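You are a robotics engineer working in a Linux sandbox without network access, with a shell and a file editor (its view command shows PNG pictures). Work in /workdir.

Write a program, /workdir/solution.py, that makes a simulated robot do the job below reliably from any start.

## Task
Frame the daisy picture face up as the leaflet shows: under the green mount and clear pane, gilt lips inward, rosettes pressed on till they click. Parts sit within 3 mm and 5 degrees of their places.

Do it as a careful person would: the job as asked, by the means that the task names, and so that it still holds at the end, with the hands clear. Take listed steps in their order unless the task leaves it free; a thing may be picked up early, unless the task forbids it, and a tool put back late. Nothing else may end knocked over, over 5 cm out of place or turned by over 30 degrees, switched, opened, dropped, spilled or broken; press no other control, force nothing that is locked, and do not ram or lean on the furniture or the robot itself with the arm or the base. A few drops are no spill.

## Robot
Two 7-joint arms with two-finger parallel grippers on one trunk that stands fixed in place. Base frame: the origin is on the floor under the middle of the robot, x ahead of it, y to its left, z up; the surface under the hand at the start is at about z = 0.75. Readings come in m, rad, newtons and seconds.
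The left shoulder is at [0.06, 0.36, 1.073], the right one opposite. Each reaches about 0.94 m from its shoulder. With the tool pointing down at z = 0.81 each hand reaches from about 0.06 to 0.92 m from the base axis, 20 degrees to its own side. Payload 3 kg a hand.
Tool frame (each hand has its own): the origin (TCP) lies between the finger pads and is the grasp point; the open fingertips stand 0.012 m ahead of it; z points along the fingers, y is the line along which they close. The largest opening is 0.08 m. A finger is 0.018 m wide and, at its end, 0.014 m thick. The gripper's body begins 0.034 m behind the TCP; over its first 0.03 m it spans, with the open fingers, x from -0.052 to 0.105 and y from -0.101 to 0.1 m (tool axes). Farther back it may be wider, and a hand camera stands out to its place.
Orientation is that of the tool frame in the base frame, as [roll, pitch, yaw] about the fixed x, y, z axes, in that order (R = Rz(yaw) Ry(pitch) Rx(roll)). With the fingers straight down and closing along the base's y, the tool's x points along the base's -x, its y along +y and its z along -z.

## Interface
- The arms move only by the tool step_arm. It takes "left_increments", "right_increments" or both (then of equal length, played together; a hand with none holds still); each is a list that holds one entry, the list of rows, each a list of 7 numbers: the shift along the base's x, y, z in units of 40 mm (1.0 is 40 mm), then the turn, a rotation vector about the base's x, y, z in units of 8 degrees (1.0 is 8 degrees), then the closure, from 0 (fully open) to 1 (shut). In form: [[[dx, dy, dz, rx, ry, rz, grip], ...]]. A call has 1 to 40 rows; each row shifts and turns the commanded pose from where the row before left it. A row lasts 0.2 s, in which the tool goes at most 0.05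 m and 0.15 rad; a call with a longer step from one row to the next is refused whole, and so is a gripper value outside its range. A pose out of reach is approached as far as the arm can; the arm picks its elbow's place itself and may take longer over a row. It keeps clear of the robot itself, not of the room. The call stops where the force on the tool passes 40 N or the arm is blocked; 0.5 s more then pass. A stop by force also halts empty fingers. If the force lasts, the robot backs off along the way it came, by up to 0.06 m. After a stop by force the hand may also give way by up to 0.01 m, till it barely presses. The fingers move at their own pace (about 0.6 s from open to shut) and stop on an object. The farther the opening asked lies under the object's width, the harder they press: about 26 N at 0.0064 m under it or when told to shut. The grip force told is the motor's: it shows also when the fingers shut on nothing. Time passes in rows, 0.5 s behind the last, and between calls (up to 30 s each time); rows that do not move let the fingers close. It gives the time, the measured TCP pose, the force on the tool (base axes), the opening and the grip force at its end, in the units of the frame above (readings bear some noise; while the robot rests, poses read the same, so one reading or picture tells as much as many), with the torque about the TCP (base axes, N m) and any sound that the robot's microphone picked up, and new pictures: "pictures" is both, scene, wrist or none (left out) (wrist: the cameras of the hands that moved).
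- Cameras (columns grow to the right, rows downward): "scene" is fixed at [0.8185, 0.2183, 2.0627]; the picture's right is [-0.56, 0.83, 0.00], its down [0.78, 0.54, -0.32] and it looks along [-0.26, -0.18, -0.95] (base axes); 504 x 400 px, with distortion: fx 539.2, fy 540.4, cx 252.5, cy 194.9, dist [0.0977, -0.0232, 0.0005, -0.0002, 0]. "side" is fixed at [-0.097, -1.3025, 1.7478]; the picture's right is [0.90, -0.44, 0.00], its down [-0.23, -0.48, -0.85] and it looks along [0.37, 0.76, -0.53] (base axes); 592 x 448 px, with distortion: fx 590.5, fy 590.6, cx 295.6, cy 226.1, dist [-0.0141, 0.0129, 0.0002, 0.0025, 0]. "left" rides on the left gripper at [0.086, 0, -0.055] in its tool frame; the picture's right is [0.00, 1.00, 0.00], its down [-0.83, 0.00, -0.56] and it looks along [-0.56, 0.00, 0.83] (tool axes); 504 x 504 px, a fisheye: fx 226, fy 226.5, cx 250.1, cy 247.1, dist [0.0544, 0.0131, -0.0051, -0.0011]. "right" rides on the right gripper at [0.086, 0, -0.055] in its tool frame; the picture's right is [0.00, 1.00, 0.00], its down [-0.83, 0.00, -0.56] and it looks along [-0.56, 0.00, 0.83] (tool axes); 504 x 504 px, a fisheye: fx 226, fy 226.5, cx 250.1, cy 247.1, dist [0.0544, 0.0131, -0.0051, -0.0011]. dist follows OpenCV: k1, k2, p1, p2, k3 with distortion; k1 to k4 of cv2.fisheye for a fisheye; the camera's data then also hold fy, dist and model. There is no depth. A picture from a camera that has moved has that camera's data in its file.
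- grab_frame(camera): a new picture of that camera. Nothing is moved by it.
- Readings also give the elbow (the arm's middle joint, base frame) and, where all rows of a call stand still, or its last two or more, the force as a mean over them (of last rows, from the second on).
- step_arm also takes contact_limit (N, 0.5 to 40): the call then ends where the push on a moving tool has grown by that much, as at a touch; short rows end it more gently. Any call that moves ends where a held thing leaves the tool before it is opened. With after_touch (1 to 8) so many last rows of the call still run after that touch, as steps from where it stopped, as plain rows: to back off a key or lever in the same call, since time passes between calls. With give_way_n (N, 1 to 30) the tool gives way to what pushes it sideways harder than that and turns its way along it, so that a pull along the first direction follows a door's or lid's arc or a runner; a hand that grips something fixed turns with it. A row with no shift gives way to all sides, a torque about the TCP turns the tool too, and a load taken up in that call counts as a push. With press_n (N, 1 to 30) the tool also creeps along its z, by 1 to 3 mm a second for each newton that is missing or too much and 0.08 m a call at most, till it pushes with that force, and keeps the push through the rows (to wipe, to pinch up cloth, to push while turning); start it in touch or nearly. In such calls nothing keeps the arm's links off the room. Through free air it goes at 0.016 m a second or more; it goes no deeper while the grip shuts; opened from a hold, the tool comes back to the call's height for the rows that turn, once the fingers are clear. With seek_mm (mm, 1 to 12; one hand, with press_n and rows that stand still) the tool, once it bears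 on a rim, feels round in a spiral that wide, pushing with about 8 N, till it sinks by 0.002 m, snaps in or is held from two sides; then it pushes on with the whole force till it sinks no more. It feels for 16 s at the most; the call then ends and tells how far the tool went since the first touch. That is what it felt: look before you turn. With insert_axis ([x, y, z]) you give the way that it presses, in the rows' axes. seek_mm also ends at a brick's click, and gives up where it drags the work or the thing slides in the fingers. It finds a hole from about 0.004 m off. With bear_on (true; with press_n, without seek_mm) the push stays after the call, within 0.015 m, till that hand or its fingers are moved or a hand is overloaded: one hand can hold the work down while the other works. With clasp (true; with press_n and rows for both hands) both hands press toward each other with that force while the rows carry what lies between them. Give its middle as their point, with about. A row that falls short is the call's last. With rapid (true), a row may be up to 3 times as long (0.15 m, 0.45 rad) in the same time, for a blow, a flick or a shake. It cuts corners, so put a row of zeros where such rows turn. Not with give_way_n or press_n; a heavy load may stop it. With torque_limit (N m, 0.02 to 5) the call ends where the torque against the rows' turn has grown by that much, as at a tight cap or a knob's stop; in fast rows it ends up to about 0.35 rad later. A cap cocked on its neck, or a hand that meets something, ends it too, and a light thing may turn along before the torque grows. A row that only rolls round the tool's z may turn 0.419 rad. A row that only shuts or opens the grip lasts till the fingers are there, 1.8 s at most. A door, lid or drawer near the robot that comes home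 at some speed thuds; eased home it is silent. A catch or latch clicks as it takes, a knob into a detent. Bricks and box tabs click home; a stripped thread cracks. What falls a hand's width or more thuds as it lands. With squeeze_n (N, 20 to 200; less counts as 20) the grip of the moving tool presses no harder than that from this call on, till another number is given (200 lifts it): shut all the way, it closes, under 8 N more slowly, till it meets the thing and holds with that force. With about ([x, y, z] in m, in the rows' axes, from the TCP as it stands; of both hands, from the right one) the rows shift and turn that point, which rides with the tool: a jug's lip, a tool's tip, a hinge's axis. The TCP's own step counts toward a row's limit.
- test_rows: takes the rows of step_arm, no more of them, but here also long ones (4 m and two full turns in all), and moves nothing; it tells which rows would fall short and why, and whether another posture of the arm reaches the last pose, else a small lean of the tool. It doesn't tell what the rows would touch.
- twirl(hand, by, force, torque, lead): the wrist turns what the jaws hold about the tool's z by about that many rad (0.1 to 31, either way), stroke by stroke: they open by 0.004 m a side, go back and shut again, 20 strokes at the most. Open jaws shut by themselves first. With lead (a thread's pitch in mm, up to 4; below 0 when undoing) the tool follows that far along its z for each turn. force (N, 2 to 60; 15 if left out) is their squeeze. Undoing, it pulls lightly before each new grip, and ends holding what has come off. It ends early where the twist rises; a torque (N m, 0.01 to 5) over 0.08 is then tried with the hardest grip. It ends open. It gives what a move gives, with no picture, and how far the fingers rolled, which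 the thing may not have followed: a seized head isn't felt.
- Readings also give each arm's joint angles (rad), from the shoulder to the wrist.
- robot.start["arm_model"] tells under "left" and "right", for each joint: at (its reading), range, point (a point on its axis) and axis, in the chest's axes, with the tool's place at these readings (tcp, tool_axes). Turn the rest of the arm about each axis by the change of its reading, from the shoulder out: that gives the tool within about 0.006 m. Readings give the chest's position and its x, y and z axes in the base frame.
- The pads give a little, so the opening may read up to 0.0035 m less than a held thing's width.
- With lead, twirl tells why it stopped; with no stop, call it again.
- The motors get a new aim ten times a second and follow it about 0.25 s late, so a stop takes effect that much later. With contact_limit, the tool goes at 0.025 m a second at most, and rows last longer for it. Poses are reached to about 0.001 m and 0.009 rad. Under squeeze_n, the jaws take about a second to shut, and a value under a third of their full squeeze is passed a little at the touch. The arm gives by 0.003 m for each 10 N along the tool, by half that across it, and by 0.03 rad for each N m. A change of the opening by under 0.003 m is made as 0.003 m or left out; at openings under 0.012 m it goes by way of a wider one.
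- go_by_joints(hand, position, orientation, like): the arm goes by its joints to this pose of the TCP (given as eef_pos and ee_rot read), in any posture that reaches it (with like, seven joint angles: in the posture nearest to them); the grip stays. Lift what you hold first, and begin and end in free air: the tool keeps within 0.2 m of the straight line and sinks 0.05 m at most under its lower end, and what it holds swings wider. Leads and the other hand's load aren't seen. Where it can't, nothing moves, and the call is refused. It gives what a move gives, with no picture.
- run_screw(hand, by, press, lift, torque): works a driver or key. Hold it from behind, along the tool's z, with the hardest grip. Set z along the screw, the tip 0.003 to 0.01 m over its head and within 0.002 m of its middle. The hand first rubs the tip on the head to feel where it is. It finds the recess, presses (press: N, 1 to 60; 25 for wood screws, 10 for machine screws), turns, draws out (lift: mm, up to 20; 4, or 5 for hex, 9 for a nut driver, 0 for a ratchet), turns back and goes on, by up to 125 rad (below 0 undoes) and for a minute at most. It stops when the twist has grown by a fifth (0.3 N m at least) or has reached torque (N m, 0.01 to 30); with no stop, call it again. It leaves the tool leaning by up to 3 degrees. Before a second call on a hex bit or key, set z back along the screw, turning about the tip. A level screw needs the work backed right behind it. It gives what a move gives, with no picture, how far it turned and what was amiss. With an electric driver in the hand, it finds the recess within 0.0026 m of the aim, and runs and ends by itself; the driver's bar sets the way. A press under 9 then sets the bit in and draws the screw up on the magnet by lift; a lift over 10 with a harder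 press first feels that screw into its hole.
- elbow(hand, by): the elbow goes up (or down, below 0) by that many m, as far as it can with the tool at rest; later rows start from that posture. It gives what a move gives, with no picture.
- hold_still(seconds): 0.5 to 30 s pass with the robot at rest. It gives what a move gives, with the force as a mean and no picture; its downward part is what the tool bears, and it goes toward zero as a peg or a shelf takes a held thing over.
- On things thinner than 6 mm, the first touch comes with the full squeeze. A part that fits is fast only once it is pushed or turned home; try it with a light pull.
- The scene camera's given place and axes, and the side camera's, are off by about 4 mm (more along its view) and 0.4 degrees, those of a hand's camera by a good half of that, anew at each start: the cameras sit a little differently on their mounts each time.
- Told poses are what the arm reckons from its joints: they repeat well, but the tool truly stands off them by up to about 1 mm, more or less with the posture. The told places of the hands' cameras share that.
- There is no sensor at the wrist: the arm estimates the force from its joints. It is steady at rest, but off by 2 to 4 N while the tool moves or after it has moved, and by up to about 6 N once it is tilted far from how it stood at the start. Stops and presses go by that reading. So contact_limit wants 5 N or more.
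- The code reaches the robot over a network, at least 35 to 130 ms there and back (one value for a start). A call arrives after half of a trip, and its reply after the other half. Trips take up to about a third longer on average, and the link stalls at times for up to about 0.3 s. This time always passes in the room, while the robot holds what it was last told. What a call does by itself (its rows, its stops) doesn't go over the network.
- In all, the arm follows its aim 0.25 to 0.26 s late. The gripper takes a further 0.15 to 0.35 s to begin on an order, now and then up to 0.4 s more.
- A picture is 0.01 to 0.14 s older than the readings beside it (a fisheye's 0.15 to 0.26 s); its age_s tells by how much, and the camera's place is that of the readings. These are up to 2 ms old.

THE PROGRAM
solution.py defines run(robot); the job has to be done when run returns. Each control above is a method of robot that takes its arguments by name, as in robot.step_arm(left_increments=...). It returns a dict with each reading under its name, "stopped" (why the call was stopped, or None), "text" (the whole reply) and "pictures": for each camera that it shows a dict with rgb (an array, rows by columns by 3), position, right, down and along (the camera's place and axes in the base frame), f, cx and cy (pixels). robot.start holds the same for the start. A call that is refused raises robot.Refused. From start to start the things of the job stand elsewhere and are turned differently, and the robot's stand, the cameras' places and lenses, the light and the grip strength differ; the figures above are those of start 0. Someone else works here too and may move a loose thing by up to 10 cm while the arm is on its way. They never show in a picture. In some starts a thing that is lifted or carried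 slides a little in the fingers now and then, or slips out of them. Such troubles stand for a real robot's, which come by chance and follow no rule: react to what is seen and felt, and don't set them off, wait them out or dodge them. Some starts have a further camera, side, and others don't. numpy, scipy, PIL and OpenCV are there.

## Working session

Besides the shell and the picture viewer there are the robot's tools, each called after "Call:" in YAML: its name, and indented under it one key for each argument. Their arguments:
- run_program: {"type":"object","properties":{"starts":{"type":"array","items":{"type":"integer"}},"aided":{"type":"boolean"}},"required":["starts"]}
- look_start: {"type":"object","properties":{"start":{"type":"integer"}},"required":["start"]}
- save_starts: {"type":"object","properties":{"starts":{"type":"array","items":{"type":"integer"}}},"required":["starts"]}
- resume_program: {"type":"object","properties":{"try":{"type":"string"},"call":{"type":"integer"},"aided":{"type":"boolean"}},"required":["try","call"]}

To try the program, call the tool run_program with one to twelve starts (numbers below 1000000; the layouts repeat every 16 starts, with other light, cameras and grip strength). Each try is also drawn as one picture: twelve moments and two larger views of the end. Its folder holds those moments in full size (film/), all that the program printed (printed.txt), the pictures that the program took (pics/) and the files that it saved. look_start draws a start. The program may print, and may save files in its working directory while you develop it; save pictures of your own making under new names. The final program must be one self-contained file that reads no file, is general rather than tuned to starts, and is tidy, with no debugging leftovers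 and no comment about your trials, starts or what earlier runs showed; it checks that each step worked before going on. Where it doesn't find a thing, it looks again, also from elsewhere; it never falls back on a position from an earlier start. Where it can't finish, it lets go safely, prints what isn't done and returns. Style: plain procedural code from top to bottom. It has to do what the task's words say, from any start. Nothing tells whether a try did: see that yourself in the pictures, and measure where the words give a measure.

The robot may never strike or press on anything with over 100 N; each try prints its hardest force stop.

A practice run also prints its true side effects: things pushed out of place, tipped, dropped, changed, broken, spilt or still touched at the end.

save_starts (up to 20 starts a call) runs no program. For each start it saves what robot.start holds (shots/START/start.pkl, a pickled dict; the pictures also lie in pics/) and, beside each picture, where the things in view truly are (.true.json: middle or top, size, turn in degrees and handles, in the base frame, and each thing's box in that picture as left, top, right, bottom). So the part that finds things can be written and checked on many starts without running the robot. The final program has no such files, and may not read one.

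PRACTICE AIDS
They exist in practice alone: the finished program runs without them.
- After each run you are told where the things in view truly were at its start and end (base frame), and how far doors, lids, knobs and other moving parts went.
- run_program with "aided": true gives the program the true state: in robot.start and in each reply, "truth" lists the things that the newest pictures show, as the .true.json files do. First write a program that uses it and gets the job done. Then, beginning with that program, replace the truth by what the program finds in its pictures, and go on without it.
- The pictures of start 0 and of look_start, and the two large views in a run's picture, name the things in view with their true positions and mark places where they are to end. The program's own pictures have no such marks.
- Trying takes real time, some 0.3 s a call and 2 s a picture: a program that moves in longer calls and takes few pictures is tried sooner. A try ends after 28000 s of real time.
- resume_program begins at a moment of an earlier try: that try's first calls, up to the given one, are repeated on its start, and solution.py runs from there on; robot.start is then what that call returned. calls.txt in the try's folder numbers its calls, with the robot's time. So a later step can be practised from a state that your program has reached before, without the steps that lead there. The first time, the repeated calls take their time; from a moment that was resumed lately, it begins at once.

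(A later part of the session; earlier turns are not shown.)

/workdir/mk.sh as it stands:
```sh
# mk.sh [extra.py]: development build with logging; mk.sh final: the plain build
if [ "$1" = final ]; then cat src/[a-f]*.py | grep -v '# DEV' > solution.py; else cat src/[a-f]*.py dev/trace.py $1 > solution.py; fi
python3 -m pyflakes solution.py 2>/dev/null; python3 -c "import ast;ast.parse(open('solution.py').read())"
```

```bash
cd /workdir && cat src/e_sheets.py src/f_job.py
```

```text
# ---------------------------------------------------------------- the sheets
# A sheet's edges are named by the turn from the frame's axes to axes whose y points out through that edge.
# What the hand holds is given as the pose, in the tool's axes, of the sheet's middle with the held edge's axes.

CLEAR_HEIGHT, BITE = RACK + 0.012, 0.018


def half_sizes(edge):
    """Half of a sheet's size along an edge and across it."""
    return SHEET[:2] / 2 if edge % 180 == 0 else SHEET[1::-1] / 2


def lowest_corner(middle, axes, edge):
    return middle[2] - np.abs(axes[2, :2]) @ half_sizes(edge)


def over_pocket(held, edge, x, y, z, slope, skew=0.0):
    """The hand's pose when the leading corner of the held sheet is so far from its place in the pocket."""
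    (along, across), pocket = half_sizes(edge), turned(frame_yaw() + edge)
    axes = pocket @ turned(skew, 0, slope)
    corner = state['frame'][0] + pocket @ [along + x, y - across - PLAY, state['laid'] * SHEET[2] + z]
    return hand_for(held, corner + axes @ [-along, across, 0], axes)


def way_to_pocket(hand, held, edge, position, attitude):
    """Waypoints that bring the lifted sheet over the frame, and only there turn it to its slope."""
    goal, goal_attitude = over_pocket(held, edge, 0, 0.025, PEG + 0.008, SLOPE)
    start_attitude, goal_attitude = unwound(hand, position, attitude), unwound(hand, goal, goal_attitude)
    middle, goal_middle = position + tool_axes(attitude) @ held[0], goal + tool_axes(goal_attitude) @ held[0]
    way = []
    for share in np.linspace(0, 1, 7):
        attitude = start_attitude + share * (goal_attitude - start_attitude)
        axes = tool_axes(attitude)
        rise = level(CLEAR_HEIGHT) - lowest_corner(goal_middle, axes @ held[1], edge) if share else middle[2] - goal_middle[2]
        way.append((goal_middle + max(rise, 0) * UP - axes @ held[0], attitude))
    return way + [(goal, goal_attitude)]


def under_sheet(held, edge, slope):
    """The hand's pose and opening when its lower finger bears the raised edge of a sheet that stands in the pocket."""
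    across, pocket, fallen = half_sizes(edge)[1], turned(frame_yaw() + edge), 39 - slope
    grip, facing = -held[0] @ held[1][:, 0], np.sign(-held[1][0, 0])
    axes, opening = pocket @ tool_axes((0, 0, 0.3 * fallen - 46)), min(WIDE, 0.024 + 0.004 * fallen)
    foot = np.array([grip, 0.0005 - across - PLAY, state['laid'] * SHEET[2]])
    point = state['frame'][0] + pocket @ (foot + 2 * across * turned(0, 0, slope)[:, 1])
    return point - axes @ [0, opening / 2, 0.0003 * fallen - 0.004], attitude_from(axes * (facing, facing, 1)), opening


def stand_in_pocket(hand, held, edge):
    """Stands the held sheet's lower edge in the pocket's far end, one corner first; tells whether nothing was in the way."""
    def pose(x, y, z, skew):
        return over_pocket(held, edge, x, y, z, SLOPE, skew)

    move(hand, pose(-0.004, 0.02, 0.012, -4), step=0.008)
    if not comes_down(hand, pose(-0.004, 0.013, 0.0035, -4), 0.003):
        return False
    settle(hand, *pose(-0.004, 0.013, 0.0035, -4))
    move(hand, pose(-0.004, 0.0025, 0.0035, -4), pose(0.002, 0.0025, 0.0035, -4), pose(0.002, 0.0025, 0.0035, 0),
         pose(0, 0.0015, 0.003, 0), pose(0, 0, 0.0015, 0), step=0.002, turn=1)
    return True


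def let_down(hand, held, edge):
    """Lowers the raised edge of the sheet that stands in the pocket on one finger, and draws that finger out."""
    set_opening(hand, 0.012)
    over_pins = min(0.004, 0.2 * abs(held[0] @ held[1][:, 0]))
    last = np.degrees((0.0205 + over_pins) / (2 * half_sizes(edge)[1]))
    move(hand, *[under_sheet(held, edge, slope) for slope in np.linspace(39, last, 17)], step=0.02)
    outward = turned(frame_yaw() + edge)[:, 1]
    shift(hand, 0.012 * outward, step=0.001)
    shift(hand, 0.06 * UP - 0.01 * outward)
    move(hand, (from_frame([0, 0, 0.09]) + 0.03 * outward, (attitude_of(hand)[0], 0, 0)))


def take_from_rack(middle, axes):
    """Lifts a sheet out of its slot by the middle of its top edge and leans it back; gives how it is held."""
    top, attitude = middle - axes[:, 1] * SHEET[1] / 2 + SHEET[1] * UP, (frame_yaw(), 0, 0)
    set_opening('left', 0.034)
    travel('left', top + (TIP + 0.01) * UP, frame_yaw())
    settle('left', top + (TIP + 0.01) * UP, attitude)
    if not comes_down('left', (top - 0.012 * UP, attitude), 0.005):
        raise Setback('the fingers met something over the sheet')
    set_opening('left', 0)
    check_sheet_held('left')
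    position, hand_axes = tool('left')
    held = hand_axes.T @ [*(top - position)[:2] * (1, 0), top[2] - position[2] - SHEET[1] / 2], DOWN @ turned(0, 0, 90)
    lifted = position + (level(CLEAR_HEIGHT) + SHEET[1] - top[2]) * UP
    move('left', (lifted, attitude), (lifted, (frame_yaw(), 0, -22)), step=0.008, turn=4)
    return held


def check_sheet_held(hand):
    if not 0.0006 < width_held(hand) < 0.004:
        raise Setback('the fingers did not shut on the sheet')


def scoop(middle, axes, edge, offset, facing, angle, bite):
    """A way to take a fallen sheet by an edge with fingers that stand steeper than the sheet by an angle.

    The lower finger raises the edge till the sheet has swung into line with the fingers, which then shut.
    """
    across, hand_axes = half_sizes(edge)[1], axes @ tool_axes((0, 0, angle - 90))
    attitude, foot = attitude_from(hand_axes * (facing, facing, 1)), middle + axes @ [offset, -across, 0]

    def bearing(share, opening, short=0.0):
        rim = foot + (2 * across - 0.002) * axes @ turned(0, 0, share * angle)[:, 1]
        return rim + hand_axes @ [0, short - opening / 2, np.interp(share, (0.5, 1), (bite, BITE)) - TIP], attitude, opening

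    swing = [bearing(share, min(WIDE, 0.012 + 0.002 * (1 - share) * angle)) for share in np.linspace(0, 1, 7)]
    own = (tool_axes((0, 0, -90)) * (facing, facing, 1)).T
    held = own @ [-offset, BITE - TIP - across, 0], own
    hung, shut = tool_axes(attitude), bearing(1, SHEET[2])
    rise = max(level(CLEAR_HEIGHT) - lowest_corner(shut[0] + hung @ held[0], hung @ own, edge), 0.005)
    beside, _, opening = bearing(0, swing[0][2], 0.006)
    drawn_back = beside - 0.05 * hand_axes[:, 2]
    approach = [(point, attitude, opening) for point in (np.array([*drawn_back[:2], level(0.29)]), drawn_back, beside)]
    return {'held': held, 'approach': approach, 'swing': swing + [(shut[0] + rise * UP, attitude, SHEET[2])]}


def passes(way, others):
    """Whether the hand stays clear of some bodies along waypoints (position, attitude, opening)."""
    for start, end in zip(way, way[1:]):
        for share in np.linspace(1, 0, int(np.linalg.norm(end[0] - start[0]) / 0.02) + 2):
            position, axes = start[0] + share * (end[0] - start[0]), tool_axes(end[1] if share > 0.5 else start[1])
            jaws = fingers_at(SHAPE['jaw'], position, axes, end[2])
            if not (clear_of(jaws, others, 0.001) and clear_of([(SHAPE['hand'], position, axes)], others, 0.006)):
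                return False
    return True


def around_sheets():
    return fixtures() + [back(), board(), (SHAPE['pins'], *state['frame'])] + waiting_sheets()


def scoops(middle, axes):
    """The scoops for which the hand has room, least askew first, each with a hand and the pocket's edge to go to."""
    room = around_sheets()
    options = [(edge, share * half_sizes(edge)[0], facing, angle, bite) for edge in (0, 90, 180, 270) for share in (0, 0.3, -0.3, 0.6, -0.6)
               for facing in (1, -1) for angle in range(0, 66, 8) for bite in (BITE, 0.012, 0.007)]
    for edge, *option in sorted(options, key=lambda option: option[3] + 300 * abs(option[1]) - 2500 * option[4]):
        plan = scoop(middle, axes @ turned(edge), edge, *option)
        position, attitude, _ = plan['swing'][0]
        plan['grasp'] = {'position': position, 'yaw': attitude[0]}
        if tool_axes(attitude)[2, 2] > -0.3 or not passes(plan['approach'][::-1], room) or not passes(plan['swing'], room):
            continue
        for hand, goal in (('left', 0), ('right', 90), ('left', 90), ('right', 180)):
            fitting = (edge - goal) % (360 if state['laid'] == 0 else 180) == 0
            if fitting and not times_failed(hand, plan['grasp']):
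                laying = [(*pose, SHEET[2]) for pose in way_to_pocket(hand, plan['held'], goal, *plan['swing'][-1][:2])]
                laying += [under_sheet(plan['held'], goal, slope) for slope in (39, 22, 7)]
                wrist = max(abs(wrist_turn(hand, point, turn[0])) for point, turn, _ in (laying[0], laying[-1]))
                if wrist < 140 and passes(plan['swing'][-1:] + laying[:-1], room):
                    yield dict(plan, hand=hand, edge=goal, way=plan['approach'] + plan['swing'] + laying, option=[edge, *np.round(option, 3).tolist()])


def take_fallen(plan):
    hand, measured_in = plan['hand'], state['frame'][0]
    call_on(hand)
    offset = state['frame'][0] - measured_in
    high, near, beside, *swing, lifted = ((position + offset, *rest) for position, *rest in plan['approach'] + plan['swing'])
    move(hand, high)
    move(hand, (near[0] + 0.02 * UP, *near[1:]), step=0.02)
    move(hand, near, beside, step=0.005, contact_limit=9)
    if np.linalg.norm(tool(hand)[0] - beside[0]) > 0.003:
        move(hand, near, high, step=0.02)
        raise Setback('the fingers met something beside the fallen sheet')
    move(hand, swing[0], step=0.002)
    move(hand, *swing[1:], step=0.005)
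    if 'tell' in globals(): tell('swung', hand)  # DEV
    set_opening(hand, 0)
    note('  swung', mm(width_held(hand)))  # DEV
    check_sheet_held(hand)
    move(hand, lifted[:2], step=0.008)


def bring_to_pocket(hand, held, edge):
    move(hand, *way_to_pocket(hand, held, edge, tool(hand)[0], attitude_of(hand)), step=0.02, turn=4)
    for _ in range(3):
        held = look_at_held_sheet(hand, held, edge)
        if stand_in_pocket(hand, held, edge):
            break
        move(hand, over_pocket(held, edge, 0, 0.025, PEG + 0.008, SLOPE), step=0.008)
    let_down(hand, held, edge)


def slides_to(middle, axes, spot, by, inset):
    """The pose in which a sheet ends when it is pressed at a spot and slid along, or None if it would catch on something."""
    steps, pressed = int(np.linalg.norm(by) / 0.002) + 1, spot - middle
    for step in range(steps):
        middle = middle + by / steps
        (middle, axes), lifted = resting(middle, axes, 0.9 * pressed, inset)
        if lifted > (0.001 + 0.003 * np.hypot(*axes[:2, 2]) if step else 0.004):
            return None
    return resting(middle, axes, np.zeros(3), inset)[0]


def in_pocket(middle, axes):
    square = abs(wrapped(heading(axes[:, 0]) - frame_yaw())) < 2.5
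    return square and np.linalg.norm(to_frame(middle) - [0, 0, (state['laid'] + 0.5) * SHEET[2]]) < 0.003


def low_edge(middle, axes):
    """A spot for the fingertips by a sheet's lowest edge, and the way out through that edge."""
    edge = max((0, 90, 180, 270), key=lambda edge: -(axes @ turned(edge))[2, 1] * half_sizes(edge)[1])
    outward = (axes @ turned(edge))[:, 1]
    return middle + (half_sizes(edge)[1] - 0.01) * outward, outward


def slidings(middle, axes, path, opening):
    """The ways in which a hand has room to slide a sheet by its lowest edge."""
    spot, outward = low_edge(middle, axes)
    for hand, yaw in ((hand, heading(outward) + turn) for hand in HANDS for turn in (180, 0)):
        way = [(spot + step + (TIP + 0.006) * UP, (yaw, 0, 0), opening) for step in (0.2 * UP, 0 * UP, path[-1])]
        grasp = {'position': spot + path[-1], 'yaw': yaw}
        if (abs(wrist_turn(hand, spot, yaw)) < 150 and not times_failed(hand, grasp) and passes(way, around_sheets())
                and clear_of([(SHAPE['hand'], way[1][0], tool_axes(way[1][1]))], [next_sheet(middle, axes)], 0.004)):
            yield {'hand': hand, 'way': way, 'grasp': grasp, 'slide': (spot, path, yaw, opening)}


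def pushes_home(middle, axes):
    """Ways to slide a sheet that lies on the frame into the pocket, wiggling its corners into their notches."""
    (spot, outward), by = low_edge(middle, axes), (state['frame'][0] - middle) * (1, 1, 0)
    end = slides_to(middle, axes, spot, by, 0.004) if np.linalg.norm(by) < 0.08 else None
    if end is not None and in_pocket(*end):
        wiggle = [(-0.005, 0.0025), (-0.003, -0.0025)] if by @ outward > 0.006 else []
        yield from slidings(middle, axes, [by + turned(heading(outward)) @ [*off, 0] for off in wiggle + [(0.002, 0)]], 0)


def nudges(middle, axes):
    """Ways to slide a fallen sheet to where it can be scooped up or pushed home."""
    for distance in (0.015, 0.03, 0.05, 0.07):
        for direction in (180, 90, -90, 135, -135, 0, 45, -45):
            by = distance * turned(heading(axes[:, 0]) + direction)[:, 0]
            end = slides_to(middle, axes, low_edge(middle, axes)[0], by, 0.0015)
            if end is None or to_frame(end[0])[0] < min(-0.08, to_frame(middle)[0]):
                continue
            onto_others = by @ state['frame'][1][:, 1] > 0.005 and reaches_into(edge_points([next_sheet(*end)]), waiting_sheets(), 0.003)
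            if not onto_others and (any(pushes_home(*end)) or any(scoops(*end))):
                yield from slidings(middle, axes, [by], 0.04)


def first_feasible(plans):
    """The first of some plans that the arm can follow; it is not tried a second time."""
    for plan in islice(plans, 25):
        if arm_follows(plan['hand'], plan['way']):
            state['failed'].append((plan['hand'], plan['grasp']))
            return plan
    return None


def recover_sheet():
    """Brings a sheet that has fallen into the pocket, unless it lies there already."""
    for _ in range(5):
        pose = find_fallen_sheet()
        if pose is None or in_pocket(*pose):
            return
        park('left')
        plan = first_feasible(pushes_home(*pose)) or first_feasible(scoops(*pose)) or first_feasible(nudges(*pose))
        if plan is None:
            raise Setback('there is no way to take the fallen sheet')
        note('  plan', plan['hand'], *([mm(plan['slide'][1]), round(plan['slide'][2]), plan['slide'][3]] if 'slide' in plan else [plan['edge'], plan['option'], np.round(plan['swing'][0][1])]))  # DEV
        if 'slide' not in plan:
            take_fallen(plan)
            bring_to_pocket(plan['hand'], plan['held'], plan['edge'])
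            return
        slide(plan['hand'], *plan['slide'])
        check_frame()
    raise Setback('the fallen sheet does not slide to where it can be taken')


def check_sheet_laid():
    """Feels that the sheet lies flat in the pocket and sees that it is not turned out of the notches."""
    call_on('left')
    name, top = SHEETS[state['laid']][0], (state['laid'] + 1) * SHEET[2]
    felt = [feel_height('left', from_frame([x, y, top]), frame_yaw()) for x, y in ((0.052, -0.02), (-0.052, 0.02))]
    if np.abs(felt).max() > 0.0014 or np.mean(felt) < -0.001:
        raise Setback(f'the {name} does not lie flat in the pocket')
    set_opening('left', WIDE)
    view, middle = look_from('left', from_frame([0.02, 0, 0.09]), frame_yaw()), from_frame([0, 0, top - SHEET[2] / 2])
    for yaw in frame_yaw() + np.array([6, -6]):
        (_, axes), share = fit([view], [next_sheet(middle, turned(yaw))], fixtures() + [back()], (0.001, 0.001, *[FIRM] * 3, 1), (5, 3, 2))
        note('  twist', '%.1f %.2f' % (heading(axes[:, 0]) - frame_yaw(), share))  # DEV
        if share > 0.75 and not in_pocket(middle, axes):
            raise Setback(f'the {name} lies askew in the pocket')
    return view


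def put_in_sheet():
    call_on('left')
    pose = find_racked_sheet(SHEETS[state['laid']][1])
    if pose is None:
        recover_sheet()
    else:
        bring_to_pocket('left', take_from_rack(*pose), 0)
    view = check_sheet_laid()
    state['laid'] += 1
    follow_frame(view, [])


# ---------------------------------------------------------------- the rails and the rosettes

def pick_up(plan):
    """Takes the part and lifts it; gives the height to carry it at."""
    hand, part, grasp = plan['hand'], plan['part'], plan['grasp']
    position, attitude = grasp['position'], (grasp['yaw'], 0, 0)
    set_opening(hand, approach_opening(part['kind']))
    above = np.array([*position[:2], part['p'][2] + half_height(part) + TIP + 0.006])
    travel(hand, above + 0.015 * UP, grasp['yaw'])
    move(hand, (above, attitude), step=0.005, contact_limit=8)
    settle(hand, above, attitude)
    move(hand, (position, attitude), step=0.003, contact_limit=8)
    if tool(hand)[0][2] > position[2] + 0.002:
        raise Setback(f"the fingers met something beside the {part['kind']}")
    set_opening(hand, 0)
    if abs(width_held(hand) - SIZE[part['kind']][1]) > 0.004:
        set_opening(hand, approach_opening(part['kind']))
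        raise Setback(f"the fingers did not shut on the {part['kind']}")
    plan['grasp'] = grasp = dict(grasp, position=np.array([*position[:2], tool(hand)[0][2]]))
    height = carry_height(part, grasp)
    shift(hand, (height - position[2]) * UP, step=0.01)
    return height


def carry(hand, position, yaw, height):
    """Takes what the hand holds to over a place."""
    move(hand, *route(tool(hand)[0], attitude_of(hand)[0], np.array([*position[:2], height]), yaw, height), step=0.025)


def let_go(hand, kind):
    set_opening(hand, approach_opening(kind))
    shift(hand, 0.035 * UP, step=0.012)


def set_down(hand, kind, position, yaw, height):
    carry(hand, position, yaw, height)
    move(hand, (position + 0.01 * UP, (yaw, 0, 0)), step=0.008)
    move(hand, (position - 0.002 * UP, (yaw, 0, 0)), step=0.0015, contact_limit=5)
    let_go(hand, kind)


def lay_down(plan):
    """Lays a part flat on a free spot of the board."""
    part, height = plan['part'], pick_up(plan)
    goal, yaw = carried_to(part, plan['grasp'], plan['point'], plan['turn'])
    set_down(plan['hand'], part['kind'], goal + (half_height(part) - SIZE[part['kind']][2] / 2) * UP, yaw, height)
    part.update(p=plan['point'], R=turned(plan['turn'] + heading(part['R'][:, 0])), seen_by=set())


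def drag(plan):
    part, grasp = plan['part'], plan['grasp']
    slide(plan['hand'], grasp['position'] - TIP * UP, [plan['point'] - part['p']], grasp['yaw'], plan['opening'])
    part.update(p=plan['point'], seen_by=set())


def lower_rail(plan, held):
    """Lowers one end between the corner blocks, draws it up to its block, levels the rail and sets it on its pins."""
    hand, seat, length = plan['hand'], plan['seat'], SIZE[plan['part']['kind']][0]
    centre, axes = from_frame(seat[:3]), turned(frame_yaw() + seat[3])
    end = 1 if held[1][:, 0] @ held[0] <= 0 else -1
    heel = np.array([end * length / 2, 0, -0.007])

    def pose(gap, height, raised=0.0):
        tilted = axes @ turned(0, end * np.degrees(raised / length))
        return hand_for(held, centre + axes @ (heel + [end * (0.0005 - gap), 0, height]) - tilted @ heel, tilted)

    move(hand, pose(0.0045, PEG + 0.004, 0.013), step=0.005, turn=3)
    settle(hand, *pose(0.0045, PEG + 0.004, 0.013))
    if not comes_down(hand, pose(0.0045, BLOCK - 0.003, 0.013), 0.002):
        return False
    move(hand, pose(-0.0015, BLOCK - 0.003, 0.013), pose(-0.0015, BLOCK - 0.003), pose(0.0005, BLOCK - 0.004), step=0.0015, turn=1)
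    lowest = max(0.0, len(SHEETS) * SHEET[2] + 0.0005 - (pose(0.0005, 0)[0][2] - TIP - level(0)))
    return comes_down(hand, pose(0.0005, lowest), 0.001)


def press_rosette(plan, held):
    """Sets the rosette on its peg and presses it till it clicks."""
    hand = plan['hand']
    attitude = (attitude_of(hand)[0], 0, 0)
    position = from_frame(plan['seat'][:3]) - tool_axes(attitude) @ held[0]
    state['clicked'] = False
    move(hand, (position + 0.012 * UP, attitude), step=0.005)
    settle(hand, position + 0.012 * UP, attitude)
    move(hand, (position - 0.002 * UP, attitude), step=0.001, contact_limit=6)
    if not state['clicked']:
        play(hand, [[0.0] * 6 + [1.0]] * 5, press_n=28, seek_mm=4)
    return state['clicked']


def put_on(plan):
    """Brings a part to its seat and feels that it is down; one that will not go on is put back."""
    hand, part, kind, seat = plan['hand'], plan['part'], plan['part']['kind'], plan['seat']
    height = pick_up(plan)
    position, yaw = carried_to(part, plan['grasp'], plan['point'], plan['turn'])
    for _ in range(3):
        carry(hand, position, yaw, height)
        if (press_rosette if kind == 'rosette' else lower_rail)(plan, look_at_held(plan)):
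            break
    else:
        set_down(hand, kind, plan['grasp']['position'], plan['grasp']['yaw'], height)
        raise Setback(f'the {kind} does not go on')
    let_go(hand, kind)
    if abs(feel_height(hand, from_frame(seat[:3]) + SIZE[kind][2] / 2 * UP, yaw)) > 0.002:
        raise Setback(f'the {kind} is not down on its seat')
    state['free'][kind].remove(seat)
    state['loose'] = [other for other in state['loose'] if other is not part]


def fit_next(kind):
    """Takes one step toward seating the parts of one kind."""
    plan = choose(kind)
    state['failed'].append((plan['hand'], plan['grasp']))
    if plan['hand'] in plan['part']['seen_by']:
        plan['action'](plan)
        untwist()
    else:
        look_at_part(plan['hand'], plan['part'], plan['grasp'])
    state['failed'].pop()


# ---------------------------------------------------------------- the job

def withdraw():
    """Sets down whatever is still held, lets go and takes the hands away."""
    for hand in HANDS:
        if state['parked'][hand]:
            continue
        try:
            if state['opening'][hand] == 0 and width_held(hand) > 0.001:
                shift(hand, (level(TABLE) + TIP - tool(hand)[0][2]) * UP, step=0.004, contact_limit=5)
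                set_opening(hand, width_held(hand) + 0.008)
            park(hand)
        except (Setback, state['robot'].Refused) as setback:
            print('While withdrawing:', setback)


def still_to_do():
    sheets = [name for name, _ in SHEETS[state['laid']:]]
    return sheets + [kind for kind, seats in state['free'].items() for _ in seats]


def next_step():
    if 'right' not in state['frames']:
        find_frame('right')
    elif 'left' not in state['frames']:
        find_frame('left')
    elif state['upset']:
        check_frame()
        state.update(upset=False, surveyed=False)
    elif state['laid'] < len(SHEETS):
        put_in_sheet()
        untwist()
    elif not state['surveyed']:
        survey()
        untwist()
    else:
        fit_next(still_to_do()[0])


def work():
    """Goes on step by step, looking afresh after each setback, till the job is done or too much has gone wrong."""
    setbacks = 0
    for _ in range(MOST_STEPS):
        if not still_to_do() or setbacks > MOST_SETBACKS:
            return
        try:
            next_step()
        except (Setback, state['robot'].Refused) as setback:
            print('Setback:', setback)
            setbacks += 1
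            state['upset'] = True
            withdraw()


def run(robot):
    state.update(robot=robot, reading=robot.start, opening=dict.fromkeys(HANDS, WIDE), parked=dict.fromkeys(HANDS, False),
                 clicked=False, mount={}, board_colour={}, frame=None, frames={}, laid=0, surveyed=False, upset=False,
                 loose=[], failed=[], free={kind: list(seats) for kind, seats in SEATS.items()})
    work()
    withdraw()
    print('Not put in place: ' + ', '.join(still_to_do()) if still_to_do() else 'The picture is framed.')
```

```bash
cd /workdir && for f in trace.py at.py x4.py x7.py x9.py x2.py drops.sh; do echo "## $f"; cat dev/$f; done; cat /tmp/ed.py; ls runs | tail -30
```

```text
## trace.py


# ---- development only
import pickle, sys, copy
LOG = []
def note(*a):
    LOG.append('%6.1f ' % state['reading']['clock'] + ' '.join(str(x) for x in a)); open('log.txt', 'w').write('\n'.join(LOG)+'\n')
def mm(x): return np.round(np.asarray(x)*1000, 1).tolist()
def caller(skip=('look_from', 'wrapper', 'snap', 'shift', 'move', 'comes_down')):
    f = sys._getframe(2)
    while f.f_code.co_name in skip or f.f_code.co_name.startswith(('<', 'after_')): f = f.f_back
    return f.f_code.co_name
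def desc(p): return '%s %s yaw %.0f lean %.0f sh %.2f' % (p['kind'], mm(to_frame(p['p'])), heading(p['R'][:, 0]), lean(p), p.get('share', 0))
def wrap(name, before=None, after=None):
    inner = globals()[name]
    def wrapper(*a, **k):
        if before: before(*a, **k)
        try: r = inner(*a, **k)
        except Exception as e:
            if not getattr(e, 'noted', 0): e.noted = 1; note('RAISE', name, repr(e)[:200])
            raise
        if after: after(r, *a, **k)
        return r
    globals()[name] = wrapper
_play = play
def play(hand, rows, **options):
    try: return _play(hand, rows, **options)
    finally:
        r = state['reading']
        extra = [l[:110] for l in r['text'].split('\n') if not any(l.startswith(k) for k in ('clock', 'stops so', 'left_', 'right_', 'chest', 'left joints', 'right joints')) and 'as much as was asked' not in l]
        if extra: note('   TEXT', caller(), extra)
NPIC = [0]
def snap(hand):
    state['reading'] = state['robot'].hold_still(seconds=0.5)
    r = state['robot'].grab_frame(camera=hand)
    keep = {k: copy.deepcopy(v) for k, v in state.items() if k not in ('robot', 'reading', 'debug')}
    pickle.dump(dict(pic=r['pictures'][hand], hand=hand, reading={k: v for k, v in state['reading'].items() if k not in ('pictures', 'truth')}, truth=r.get('truth'), state=keep), open('%03d_%s.pkl' % (NPIC[0], caller()), 'wb')); NPIC[0] += 1
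    return make_view(hand, r['pictures'][hand])
def after_move(r, hand, *way, **k):
    if 'contact_limit' in k and caller() != 'feel_height': note('   touch' if r else '   free', caller(), mm(tool(hand)[0]-way[-1][0]), state['reading'][hand+'_contact_force'])
wrap('move', after=after_move)
wrap('feel_height', after=lambda r, *a: note('  felt', mm(r)))
wrap('find_frame', after=lambda r, h: note('frame', h, mm(state['frame'][0]), '%.2f' % frame_yaw(), mm(state['mount'][h][:3])))
wrap('follow_frame', before=lambda *a: globals().update(F0=state['frame']), after=lambda r, *a: note('  follow', mm(state['frame'][0]-F0[0]), '%.2f' % frame_yaw(), len(state['debug'][1])))
wrap('find_racked_sheet', after=lambda r, s: note('racked', r is not None and (mm(to_frame(r[0])), round(lean({'R': r[1]}), 1))))
wrap('survey', after=lambda r: note('survey', *['\n         '+desc(p) for p in state['loose']]))
wrap('look_at_part', after=lambda r, h, p, g: note('close', h, desc(p)))
wrap('look_at_held', after=lambda r, pl: note('  held', mm(r[0]), 'vs plan', mm(r[0]-tool_axes((pl['grasp']['yaw'], 0, 0)).T@(pl['part']['p']-pl['grasp']['position'])), np.round(Rotation.from_matrix(DOWN@r[1]).as_euler('ZYX', degrees=True), 1)))
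for _n in ('put_on', 'lay_down', 'drag'):
    wrap(_n, before=lambda pl, _n=_n: note('PLAN', _n, pl['hand'], pl['part']['kind'], pl.get('seat'), mm(pl['grasp']['position']-pl['part']['p']), round(pl['grasp']['yaw']), round(wrapped(pl['turn']))))
wrap('next_step')
wrap('run', after=lambda r, robot: note('END', still_to_do()))
def arm_follows(hand, way):
    t = state['robot'].test_rows(**{hand + '_increments': [rows_through(hand, way, 1.0, 60)]})['text']
    if 'fall short' in t: note('   refused', hand, mm(way[-1][0]), np.round(way[-1][1]), len(way), t[t.find('(') :][:90].replace('\n', ' '))
    return 'fall short' not in t
## at.py
# at.py run:picture[:things] ...: prepares resumes at those pictures
import sys,glob,pickle
for a in sys.argv[1:]:
    run,n=a.split(':')[:2]
    f=glob.glob('runs/%s/%03d_*.pkl'%(run,int(n)))[0]; t=pickle.load(open(f,'rb'))['reading']['clock']
    calls=[l.split() for l in open('runs/%s/calls.txt'%run) if 'grab_frame' in l]
    c=min((c for c in calls if float(c[1])>=t-0.06),key=lambda c:float(c[1])); print(run,'call',c[0],f)
open('dev/moment','w').write('\n'.join(a.replace(':',' ') for a in sys.argv[1:]))
## x4.py
# resume harness: loads the state saved with the last pictures of a try
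import glob, json
def load_moment(robot, run, last):
    fs = [f for f in sorted(glob.glob('/workdir/runs/%s/*.pkl' % run)) if int(f.split('/')[-1][:3]) <= last][-3:]
    views = []
    for f in fs:
        d = pickle.load(open(f, 'rb')); state.update(d['state'], reading=d['reading'], robot=robot); state.setdefault('upset', False)
        views.append(balance(make_view(d['hand'], d['pic'])))
    state['reading'] = robot.hold_still(seconds=0.5)
    return views
def tell(what, hand=None):
    r = state['robot'].grab_frame(camera='scene')
    name = ('finished daisy picture', 'window mount', 'acrylic pane')[min(state['laid'], 2)]
    t = [(mm(to_frame(t['centre'])), t['yaw'], t['tilt'], t['foot_top_z']) for t in r.get('truth') or [] if t['name'] == name]
    print(what, t, *([mm(width_held(hand)), state['reading'][hand + '_contact_force']] if hand else []))
def watch(hand, point, yaw):
    state['parked'][hand] = False
    move(hand, (point, (yaw, 0, 0), WIDE))
def tell(what, hand=None):
    r = state['robot'].grab_frame(camera=hand or 'scene')
    name = ('finished daisy picture', 'window mount', 'acrylic pane')[min(state['laid'], 2)]
    t = [(mm(to_frame(t['centre'])), t['yaw'] + 90, t['tilt'], mm(np.subtract(t['foot_top_z'], level(0)))) for t in r.get('truth') or [] if t['name'] == name]
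    if t: print(what, *t[0], *([mm(to_frame(tool(hand)[0])), mm(width_held(hand))] if hand else []))
def moment_of(robot):
    def off(line):
        d = pickle.load(open(glob.glob('/workdir/runs/%s/%03d_*.pkl' % (line[0], int(line[1])))[0], 'rb'))['reading']
        return abs(d['clock'] - robot.start['clock']) + 100 * np.abs(np.subtract(d['left_eef_pos'], robot.start['left_eef_pos'])).sum()
    return min((l.split() for l in open('/workdir/dev/moment')), key=off)
## x7.py
# goes on from a saved moment till so many things are placed
def run(robot):
    def off(line):
        d = pickle.load(open(glob.glob('/workdir/runs/%s/%03d_*.pkl' % (line[0], int(line[1])))[0], 'rb'))['reading']
        return abs(d['clock'] - robot.start['clock']) + 100 * np.abs(np.subtract(d['left_eef_pos'], robot.start['left_eef_pos'])).sum()
    name, last, *more = min((l.split() for l in open('/workdir/dev/moment')), key=off)
    load_moment(robot, name, int(last)); state['failed'] = []
    goal = len(still_to_do()) - int(more[0] if more else 1)
    full = globals()['still_to_do']
    globals()['still_to_do'] = lambda: full() if len(full()) > goal else []
    globals()['MOST_SETBACKS'] = 2
    work(); withdraw()
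    print('\n'.join(l[:130] for l in LOG if not any(k in l for k in ('  free', 'follow', 'racked False', 'refused', 'twist')))[-1500:])
## x9.py
# one scoop, told step by step
def run(robot):
    name, last, *v = moment_of(robot); v = [float(x) for x in v]
    load_moment(robot, name, int(last)); state['failed'] = []
    pose = from_frame(np.array(v[:3]) / 1000), turned(*v[3:6])
    tell('start', 'left'); park('left')
    plan = first_feasible(scoops(*pose)); hand = plan['hand']; print(hand, plan['option'], np.round(plan['swing'][0][1]))
    measured_in = state['frame'][0]; call_on(hand); offset = state['frame'][0] - measured_in
    high, near, beside, *swing, lifted = ((position + offset, *rest) for position, *rest in plan['approach'] + plan['swing'])
    move(hand, high); move(hand, (near[0] + 0.02 * UP, *near[1:]), step=0.02); move(hand, near, beside, step=0.005, contact_limit=9); tell('beside', hand)
    move(hand, swing[0], step=0.002); tell('bearing', hand); snap(hand)
    for k in (0.25, 0.5, 0.75):
        move(hand, (swing[0][0] * (1 - k) + swing[1][0] * k, swing[0][1], swing[0][2] * (1 - k) + swing[1][2] * k), step=0.005); tell(k, hand)
    for w in swing[1:]: move(hand, w, step=0.005); tell('swing', hand); snap(hand)
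    set_opening(hand, 0); tell('shut', hand)
## x2.py
# drop test: lets a chosen sheet slide out at a chosen moment of its carry, then takes pictures
import os
def pick_case():
    fs = sorted(f for f in os.listdir('/workdir/dev/cases'))
    for f in fs:
        try: os.rename('/workdir/dev/cases/' + f, '/workdir/dev/taken/' + f); return [float(x) for x in f.split('_')[1:]]
        except OSError: pass
_rows = rows_through
_play2 = play
CASE = {}
def play(hand, rows, **options):
    who = caller()
    if 'c' not in CASE: CASE['c'] = pick_case(); CASE['n'] = 0; note('CASE', CASE['c'])
    if CASE['c'] and state['laid'] == CASE['c'][0] and who in ('take_from_rack', 'bring_to_pocket', 'stand_in_pocket') and state['opening']['left'] == 0 and len(rows) > 3 and width_held('left') > 0.001:
        k = int(CASE['c'][1]) - CASE['n']; CASE['n'] += len(rows)
        if k < len(rows):
            CASE['c'] = None
            if k > 0: _play2(hand, rows[:k])
            state['robot'].step_arm(left_increments=[[[0.0]*6+[0.9]]]); state['opening']['left'] = 0.008
            state['reading'] = state['robot'].hold_still(seconds=1.5)
            note('DROPPED at', mm(to_frame(tool('left')[0])), np.round(attitude_of('left')))
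            raise Setback('the part slipped out of the fingers')
    return _play2(hand, rows, **options)
_put = put_in_sheet
def put_in_sheet():
    _put()
    if CASE['c'] is None: note('RECOVERED'); print('RECOVERED'); withdraw(); raise SystemExit
_run = run
def run(robot):
    try: _run(robot)
    except SystemExit: pass
MOST_SETBACKS = 3
## drops.sh
for r in runs/$1_start*; do echo "== $r"; sed -n '/CASE/p;/DROPPED/,$p' $r/log.txt | grep -v "racked False\|follow\|  free\|slipped" | head -${2:-14} | cut -c1-150; done
def sub(fn,a,b):
    fn='/workdir/src/'+fn; s=open(fn).read(); assert s.count(a)==1,(fn,a,s.count(a)); open(fn,'w').write(s.replace(a,b))
def redef(fn,name,text):
    import re
    fn='/workdir/src/'+fn; s=open(fn).read()
    m=re.search(r'^def %s\(.*?(?=\n\n\n\S|\n*\Z)'%name,s,re.S|re.M); assert m,(fn,name)
    open(fn,'w').write(s[:m.start()]+text.strip('\n')+s[m.end():])
020_start2
020_start3
021_start108
021_start109
021_start110
021_start111
021_start112
021_start113
021_start114
021_start115
021_start116
021_start117
021_start118
021_start122
022_start0
023_start0
024_start12
025_start108
026_start108
027_start108
028_start108
029_start0
030_start1
031_start2
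032_start13
033_start2
034_start14
035_start15
036_start109
037_start118
```

```bash
cd /workdir && python3 dev/at.py 035_start15:10:22.6:64.4:11.2:-7.2:-3.2:3.6 037_start118:31:-26.6:189.7:27.7:-1.9:0.3:23.7; sh mk.sh "dev/x4.py dev/x9.py"; cat dev/moment; echo; grep -v "follow\|  free" runs/035_start15/log.txt | cut -c1-170 | head -30; grep -v "follow\|  free" runs/037_start118/log.txt | cut -c1-170 | head -40
```

```text
035_start15 call 141 runs/035_start15/010_find_fallen_sheet.pkl
037_start118 call 233 runs/037_start118/031_find_fallen_sheet.pkl
035_start15 10 22.6 64.4 11.2 -7.2 -3.2 3.6
037_start118 31 -26.6 189.7 27.7 -1.9 0.3 23.7
 189.4 racked False
 199.1   fallen 0.90 0 [21.0, 53.5, 10.7] [-7.  -3.3  3.3]
 210.3   plan left [[1.8, 14.9, 0.0]] -97 0.04
 228.1    touch slide [0.7, 0.3, 8.9] [-0.2, 0.4, -0.5]
 250.9   fallen 0.93 0 [22.6, 64.4, 11.2] [-7.2 -3.2  3.6]
 264.7   plan left 0 [0, 0.038, 1.0, 64.0, 0.012] [ -7.  -3. -22.]
 286.0   swung 0.0
 286.0 RAISE next_step Setback('the fingers did not shut on the sheet')
 308.7 racked False
 317.8   fallen 0.91 0 [20.2, 55.3, 10.6] [-8.7 -3.3  3.5]
 328.8    refused right [637.2, -83.3, 820.3] [-180.    0.  -36.] 22 (row 1: the arm is stretched; short by 0.11 m and 0.087 rad; another posture of the arm re
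 328.8    refused right [637.2, -83.3, 820.3] [-180.    0.  -36.] 22 (row 1: the arm is stretched; short by 0.086 m and 0.052 rad; another posture of the arm r
 328.8    refused right [637.2, -83.3, 820.3] [-180.    0.  -36.] 22 (row 1: the arm is stretched; short by 0.111 m and 0.087 rad; another posture of the arm r
 328.8    refused right [637.2, -83.3, 820.3] [-180.    0.  -36.] 22 (row 1: the arm is stretched; short by 0.088 m and 0.052 rad; another posture of the arm r
 328.8   plan right [[2.3, 14.8, 0.0]] 82 0.04
 345.4    touch slide [0.1, -0.9, 7.9] [2.2, 0.8, -0.8]
 372.4   fallen 0.92 0 [23.6, 68.8, 11.3] [-9.  -3.2  3.9]
 383.9    refused right [637.4, -83.2, 820.3] [-180.    0.  -36.] 22 (row 1: the arm is stretched; short by 0.123 m and 0.087 rad; another posture of the arm r
 383.9    refused right [637.4, -83.2, 820.3] [-180.    0.  -36.] 22 (row 1: the arm is stretched; short by 0.098 m and 0.07 rad; another posture of the arm re
 383.9    refused right [637.4, -83.2, 820.3] [-180.    0.  -36.] 22 (row 1: the arm is stretched; short by 0.124 m and 0.087 rad; another posture of the arm r
 383.9    refused right [637.4, -83.2, 820.3] [-180.    0.  -36.] 22 (row 1: the arm is stretched; short by 0.099 m and 0.07 rad; another posture of the arm re
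 383.9   plan left [[2.3, 14.8, 0.0]] -99 0.04
 402.1    touch slide [0.2, -0.1, 9.1] [-0.4, 1.0, 1.3]
 425.1   fallen 0.93 0 [27.8, 81.8, 12.2] [-10.2  -2.9   4.6]
 438.7   plan left 0 [0, 0.038, 1.0, 64.0, 0.018] [-10.  -3. -21.]
 459.8   swung 0.0
 459.8 RAISE next_step Setback('the fingers did not shut on the sheet')
 483.7 racked False
 493.5   fallen 0.91 0 [24.4, 70.2, 11.5] [-12.5  -2.7   4.2]
 504.8    refused right [637.4, -83.3, 820.3] [-180.    0.  -36.] 22 (row 1: the arm is stretched; short by 0.131 m and 0.087 rad; another posture of the arm r
 182.8 racked False
 192.0   fallen 0.87 0 [-35.3, 202.8, 20.4] [  3.9 -11.4   9.3]
 202.9   plan left [[-15.0, -1.0, 0.0]] -84 0.04
 222.7    touch slide [-0.2, -0.5, 4.9] [-2.3, 1.5, 1.2]
 246.8   fallen 0.87 0 [-37.8, 197.2, 19.5] [-2.3 -9.1 10.3]
 261.5   plan right 90 [90, 0.025, 1.0, 64.0, 0.007] [ 89. -10. -35.]
 286.1   swung 0.0
 286.1 RAISE next_step Setback('the fingers did not shut on the sheet')
 309.0 racked False
 318.3   fallen 0.91 0 [-33.4, 194.8, 19.3] [-5.3 -8.2 11.1]
 330.8   plan right 90 [90, 0.05, 1.0, 64.0, 0.007] [ 86. -11. -34.]
 356.3   swung 0.0
 356.3 RAISE next_step Setback('the fingers did not shut on the sheet')
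 381.0 racked False
 391.0   fallen 0.89 0 [-27.8, 195.6, 20.3] [-7.1 -8.5 11.5]
 402.7   plan left [[14.9, -1.8, -0.0]] -95 0.04
 437.3    touch slide [1.3, -0.6, 10.7] [-3.3, 1.2, 3.2]
 462.1   fallen 0.93 0 [-26.6, 189.7, 27.7] [-1.9  0.3 23.7]
 475.4   plan right 90 [90, 0.05, 1.0, 40.0, 0.018] [ 88. -24. -50.]
 494.1   swung 0.0
 494.1 RAISE next_step Setback('the fingers did not shut on the sheet')
```

Call:
resume_program:
  try: "035_start15"
  call: 141
  aided: true

```text
start 15: the program ran to its end; ended at 293 s after 45 calls; force stops 0; side effects: none; picture: runs/038_start15/film.png
truly, at the start (base frame, m): frame back middle [0.675, -0.03, 0.775], turned -90.0 degrees; finished daisy picture middle [0.665, 0.169, 0.851], turned 90.0 degrees; window mount middle [0.665, 0.224, 0.851], turned -90.0 degrees; acrylic pane middle [0.665, 0.269, 0.851], turned 90.0 degrees; long frame rail middle [0.73, -0.265, 0.769], turned -90.0 degrees; long frame rail middle [0.675, -0.265, 0.769], turned -90.0 degrees; short frame rail middle [0.571, -0.207, 0.769], turned -19.0 degrees; short frame rail middle [0.559, -0.327, 0.769], turned 91.0 degrees; corner rosette middle [0.518, 0.056, 0.768], turned 85.0 degrees; corner rosette middle [0.498, 0.008, 0.764], turned -157.0 degrees; corner rosette middle [0.51, -0.087, 0.768], turned 148.0 degrees; corner rosette middle [0.626, -0.276, 0.768], turned 12.0 degrees
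truly, at the end (base frame, m): frame back middle [0.676, -0.029, 0.775], turned -90.0 degrees; finished daisy picture middle [0.676, -0.028, 0.769], turned -90.0 degrees; window mount middle [0.695, 0.027, 0.779], turned -99.0 degrees; acrylic pane middle [0.665, 0.269, 0.851], turned 90.0 degrees; long frame rail middle [0.73, -0.265, 0.769], turned -90.0 degrees; long frame rail middle [0.675, -0.265, 0.769], turned -90.0 degrees; short frame rail middle [0.571, -0.207, 0.769], turned -19.0 degrees; short frame rail middle [0.559, -0.327, 0.769], turned 91.0 degrees; corner rosette middle [0.518, 0.056, 0.768], turned 85.0 degrees; corner rosette middle [0.497, 0.008, 0.764], turned -157.0 degrees; corner rosette middle [0.51, -0.087, 0.768], turned 148.0 degrees; corner rosette middle [0.626, -0.276, 0.768], turned 12.0 degrees; framing drawing board middle [0.765, -0.03, 0.773], turned -90.0 degrees; leaflet middle [0.922, -0.03, 0.895], turned -90.0 degrees
start [23.1, 65.5, 10.4] -7.0 4 [0.4, 19.4] [39.5, 39.9, 240.1] 79.8
left [0, 0.038, 1.0, 64.0, 0.012] [ -7.  -3. -22.]
beside [23.1, 65.5, 10.4] -7.0 4 [0.4, 19.4] [66.4, 110.0, 31.3] 79.8
bearing [21.1, 61.5, 9.4] -8.0 4 [0.4, 18.4] [64.9, 104.0, 33.4] 79.8
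0.25 [21.0, 58.5, 10.4] -9.0 6 [0.4, 20.4] [65.4, 102.6, 41.7] 79.8
0.5 [20.0, 56.5, 9.4] -9.0 4 [0.4, 18.4] [64.3, 101.7, 48.3] 79.8
0.75 [20.0, 56.5, 9.4] -9.0 4 [0.4, 18.4] [63.6, 100.3, 56.7] 79.8
swing [20.0, 56.5, 9.4] -9.0 4 [0.4, 18.4] [62.3, 99.2, 64.4] 79.8
swing [20.0, 56.5, 9.4] -9.0 4 [0.4, 18.4] [60.6, 89.2, 92.8] 79.8
swing [20.0, 56.5, 9.4] -9.0 4 [0.4, 18.4] [56.8, 75.8, 119.2] 77.0
swing [20.0, 56.5, 9.4] -9.0 4 [0.4, 18.4] [54.9, 65.8, 137.2] 54.9
swing [20.0, 56.5, 9.4] -9.0 4 [0.4, 18.4] [51.5, 49.7, 149.6] 33.0
swing [20.0, 56.5, 9.4] -9.0 4 [0.4, 18.4] [48.8, 32.1, 158.1] 12.0
shut [20.0, 56.5, 9.4] -9.0 4 [0.4, 18.4] [49.0, 32.2, 157.8] 0.0
```

Call:
resume_program:
  try: "037_start118"
  call: 233
  aided: true

```text
start 118: the program ran to its end; ended at 500 s after 44 calls; force stops 0; side effects: fr mount is still touched; picture: runs/039_start118/film.png
truly, at the start (base frame, m): frame back middle [0.525, 0.07, 0.775], turned -90.0 degrees; finished daisy picture middle [0.515, 0.269, 0.851], turned 90.0 degrees; window mount middle [0.515, 0.324, 0.851], turned -90.0 degrees; acrylic pane middle [0.515, 0.369, 0.851], turned 90.0 degrees; long frame rail middle [0.638, -0.241, 0.769], turned 76.0 degrees; long frame rail middle [0.525, -0.165, 0.769], turned -90.0 degrees; short frame rail middle [0.47, -0.165, 0.769], turned -90.0 degrees; short frame rail middle [0.415, -0.165, 0.769], turned -90.0 degrees; corner rosette middle [0.654, 0.416, 0.756], turned -40.0 degrees; corner rosette middle [0.391, 0.102, 0.768], turned -90.0 degrees; corner rosette middle [0.356, 0.029, 0.768], turned 116.0 degrees; corner rosette middle [0.382, -0.064, 0.768], turned -60.0 degrees; leaflet middle [0.772, 0.07, 0.895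], turned -90.0 degrees; framing drawing board middle [0.615, 0.07, 0.773], turned -90.0 degrees
truly, at the end (base frame, m): frame back middle [0.525, 0.069, 0.775], turned -90.0 degrees; finished daisy picture middle [0.525, 0.069, 0.769], turned -90.0 degrees; window mount middle [0.523, 0.244, 0.835], turned -93.0 degrees; acrylic pane middle [0.515, 0.369, 0.851], turned 90.0 degrees; long frame rail middle [0.638, -0.241, 0.769], turned 76.0 degrees; long frame rail middle [0.525, -0.165, 0.769], turned -90.0 degrees; short frame rail middle [0.47, -0.165, 0.769], turned -90.0 degrees; short frame rail middle [0.415, -0.165, 0.769], turned -90.0 degrees; corner rosette middle [0.654, 0.416, 0.756], turned -40.0 degrees; corner rosette middle [0.391, 0.102, 0.768], turned -90.0 degrees; corner rosette middle [0.356, 0.029, 0.768], turned 116.0 degrees; corner rosette middle [0.382, -0.064, 0.768], turned -60.0 degrees; framing drawing board middle [0.615, 0.07, 0.773], turned -90.0 degrees; leaflet middle [0.772, 0.07, 0.895], turned -90.0 degrees
truly, parts that move: teal gift box left front ear turns from 90 (shut) to 0 (open) degrees: 0 at the start, 0 to 0 on the way, 0 at the end
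start [-26.3, 189.6, 27.1] -2.0 23 [-6.9, 61.1] [40.3, 39.7, 240.0] 80.0
right [90, 0.05, 1.0, 40.0, 0.018] [ 88. -24. -50.]
beside [-25.8, 189.8, 27.2] -2.0 23 [-6.8, 61.2] [-60.7, 228.5, 68.5] 79.7
bearing [-24.8, 189.8, 28.2] -2.0 23 [-6.8, 63.2] [-57.0, 226.7, 72.2] 79.7
0.25 [-25.8, 187.8, 30.2] -2.0 23 [-6.8, 67.2] [-56.2, 224.3, 76.7] 79.7
0.5 [-25.8, 187.8, 31.2] -1.0 23 [-6.8, 69.2] [-57.0, 222.3, 78.3] 79.7
0.75 [-25.8, 186.8, 34.2] -1.0 25 [-6.8, 74.2] [-56.9, 222.1, 82.7] 79.7
swing [-25.8, 185.8, 35.2] -1.0 26 [-6.8, 77.2] [-56.9, 220.1, 85.1] 79.7
swing [-23.8, 182.8, 41.2] 1.0 27 [-6.8, 89.2] [-58.3, 216.2, 94.3] 65.7
swing [-21.8, 179.8, 48.2] 2.0 30 [-6.8, 102.2] [-58.7, 213.5, 102.1] 51.7
swing [-17.8, 176.8, 54.2] 2.0 35 [-6.8, 114.2] [-57.3, 209.5, 109.6] 38.7
swing [-12.8, 174.8, 59.2] 2.0 40 [-6.8, 125.2] [-54.3, 206.2, 117.3] 25.7
swing [-4.8, 174.9, 64.2] 2.0 47 [-6.8, 134.2] [-49.1, 204.4, 122.7] 11.8
shut [-1.8, 174.9, 66.2] -3.0 46 [-5.8, 138.2] [-49.2, 204.2, 123.7] 1.4
```

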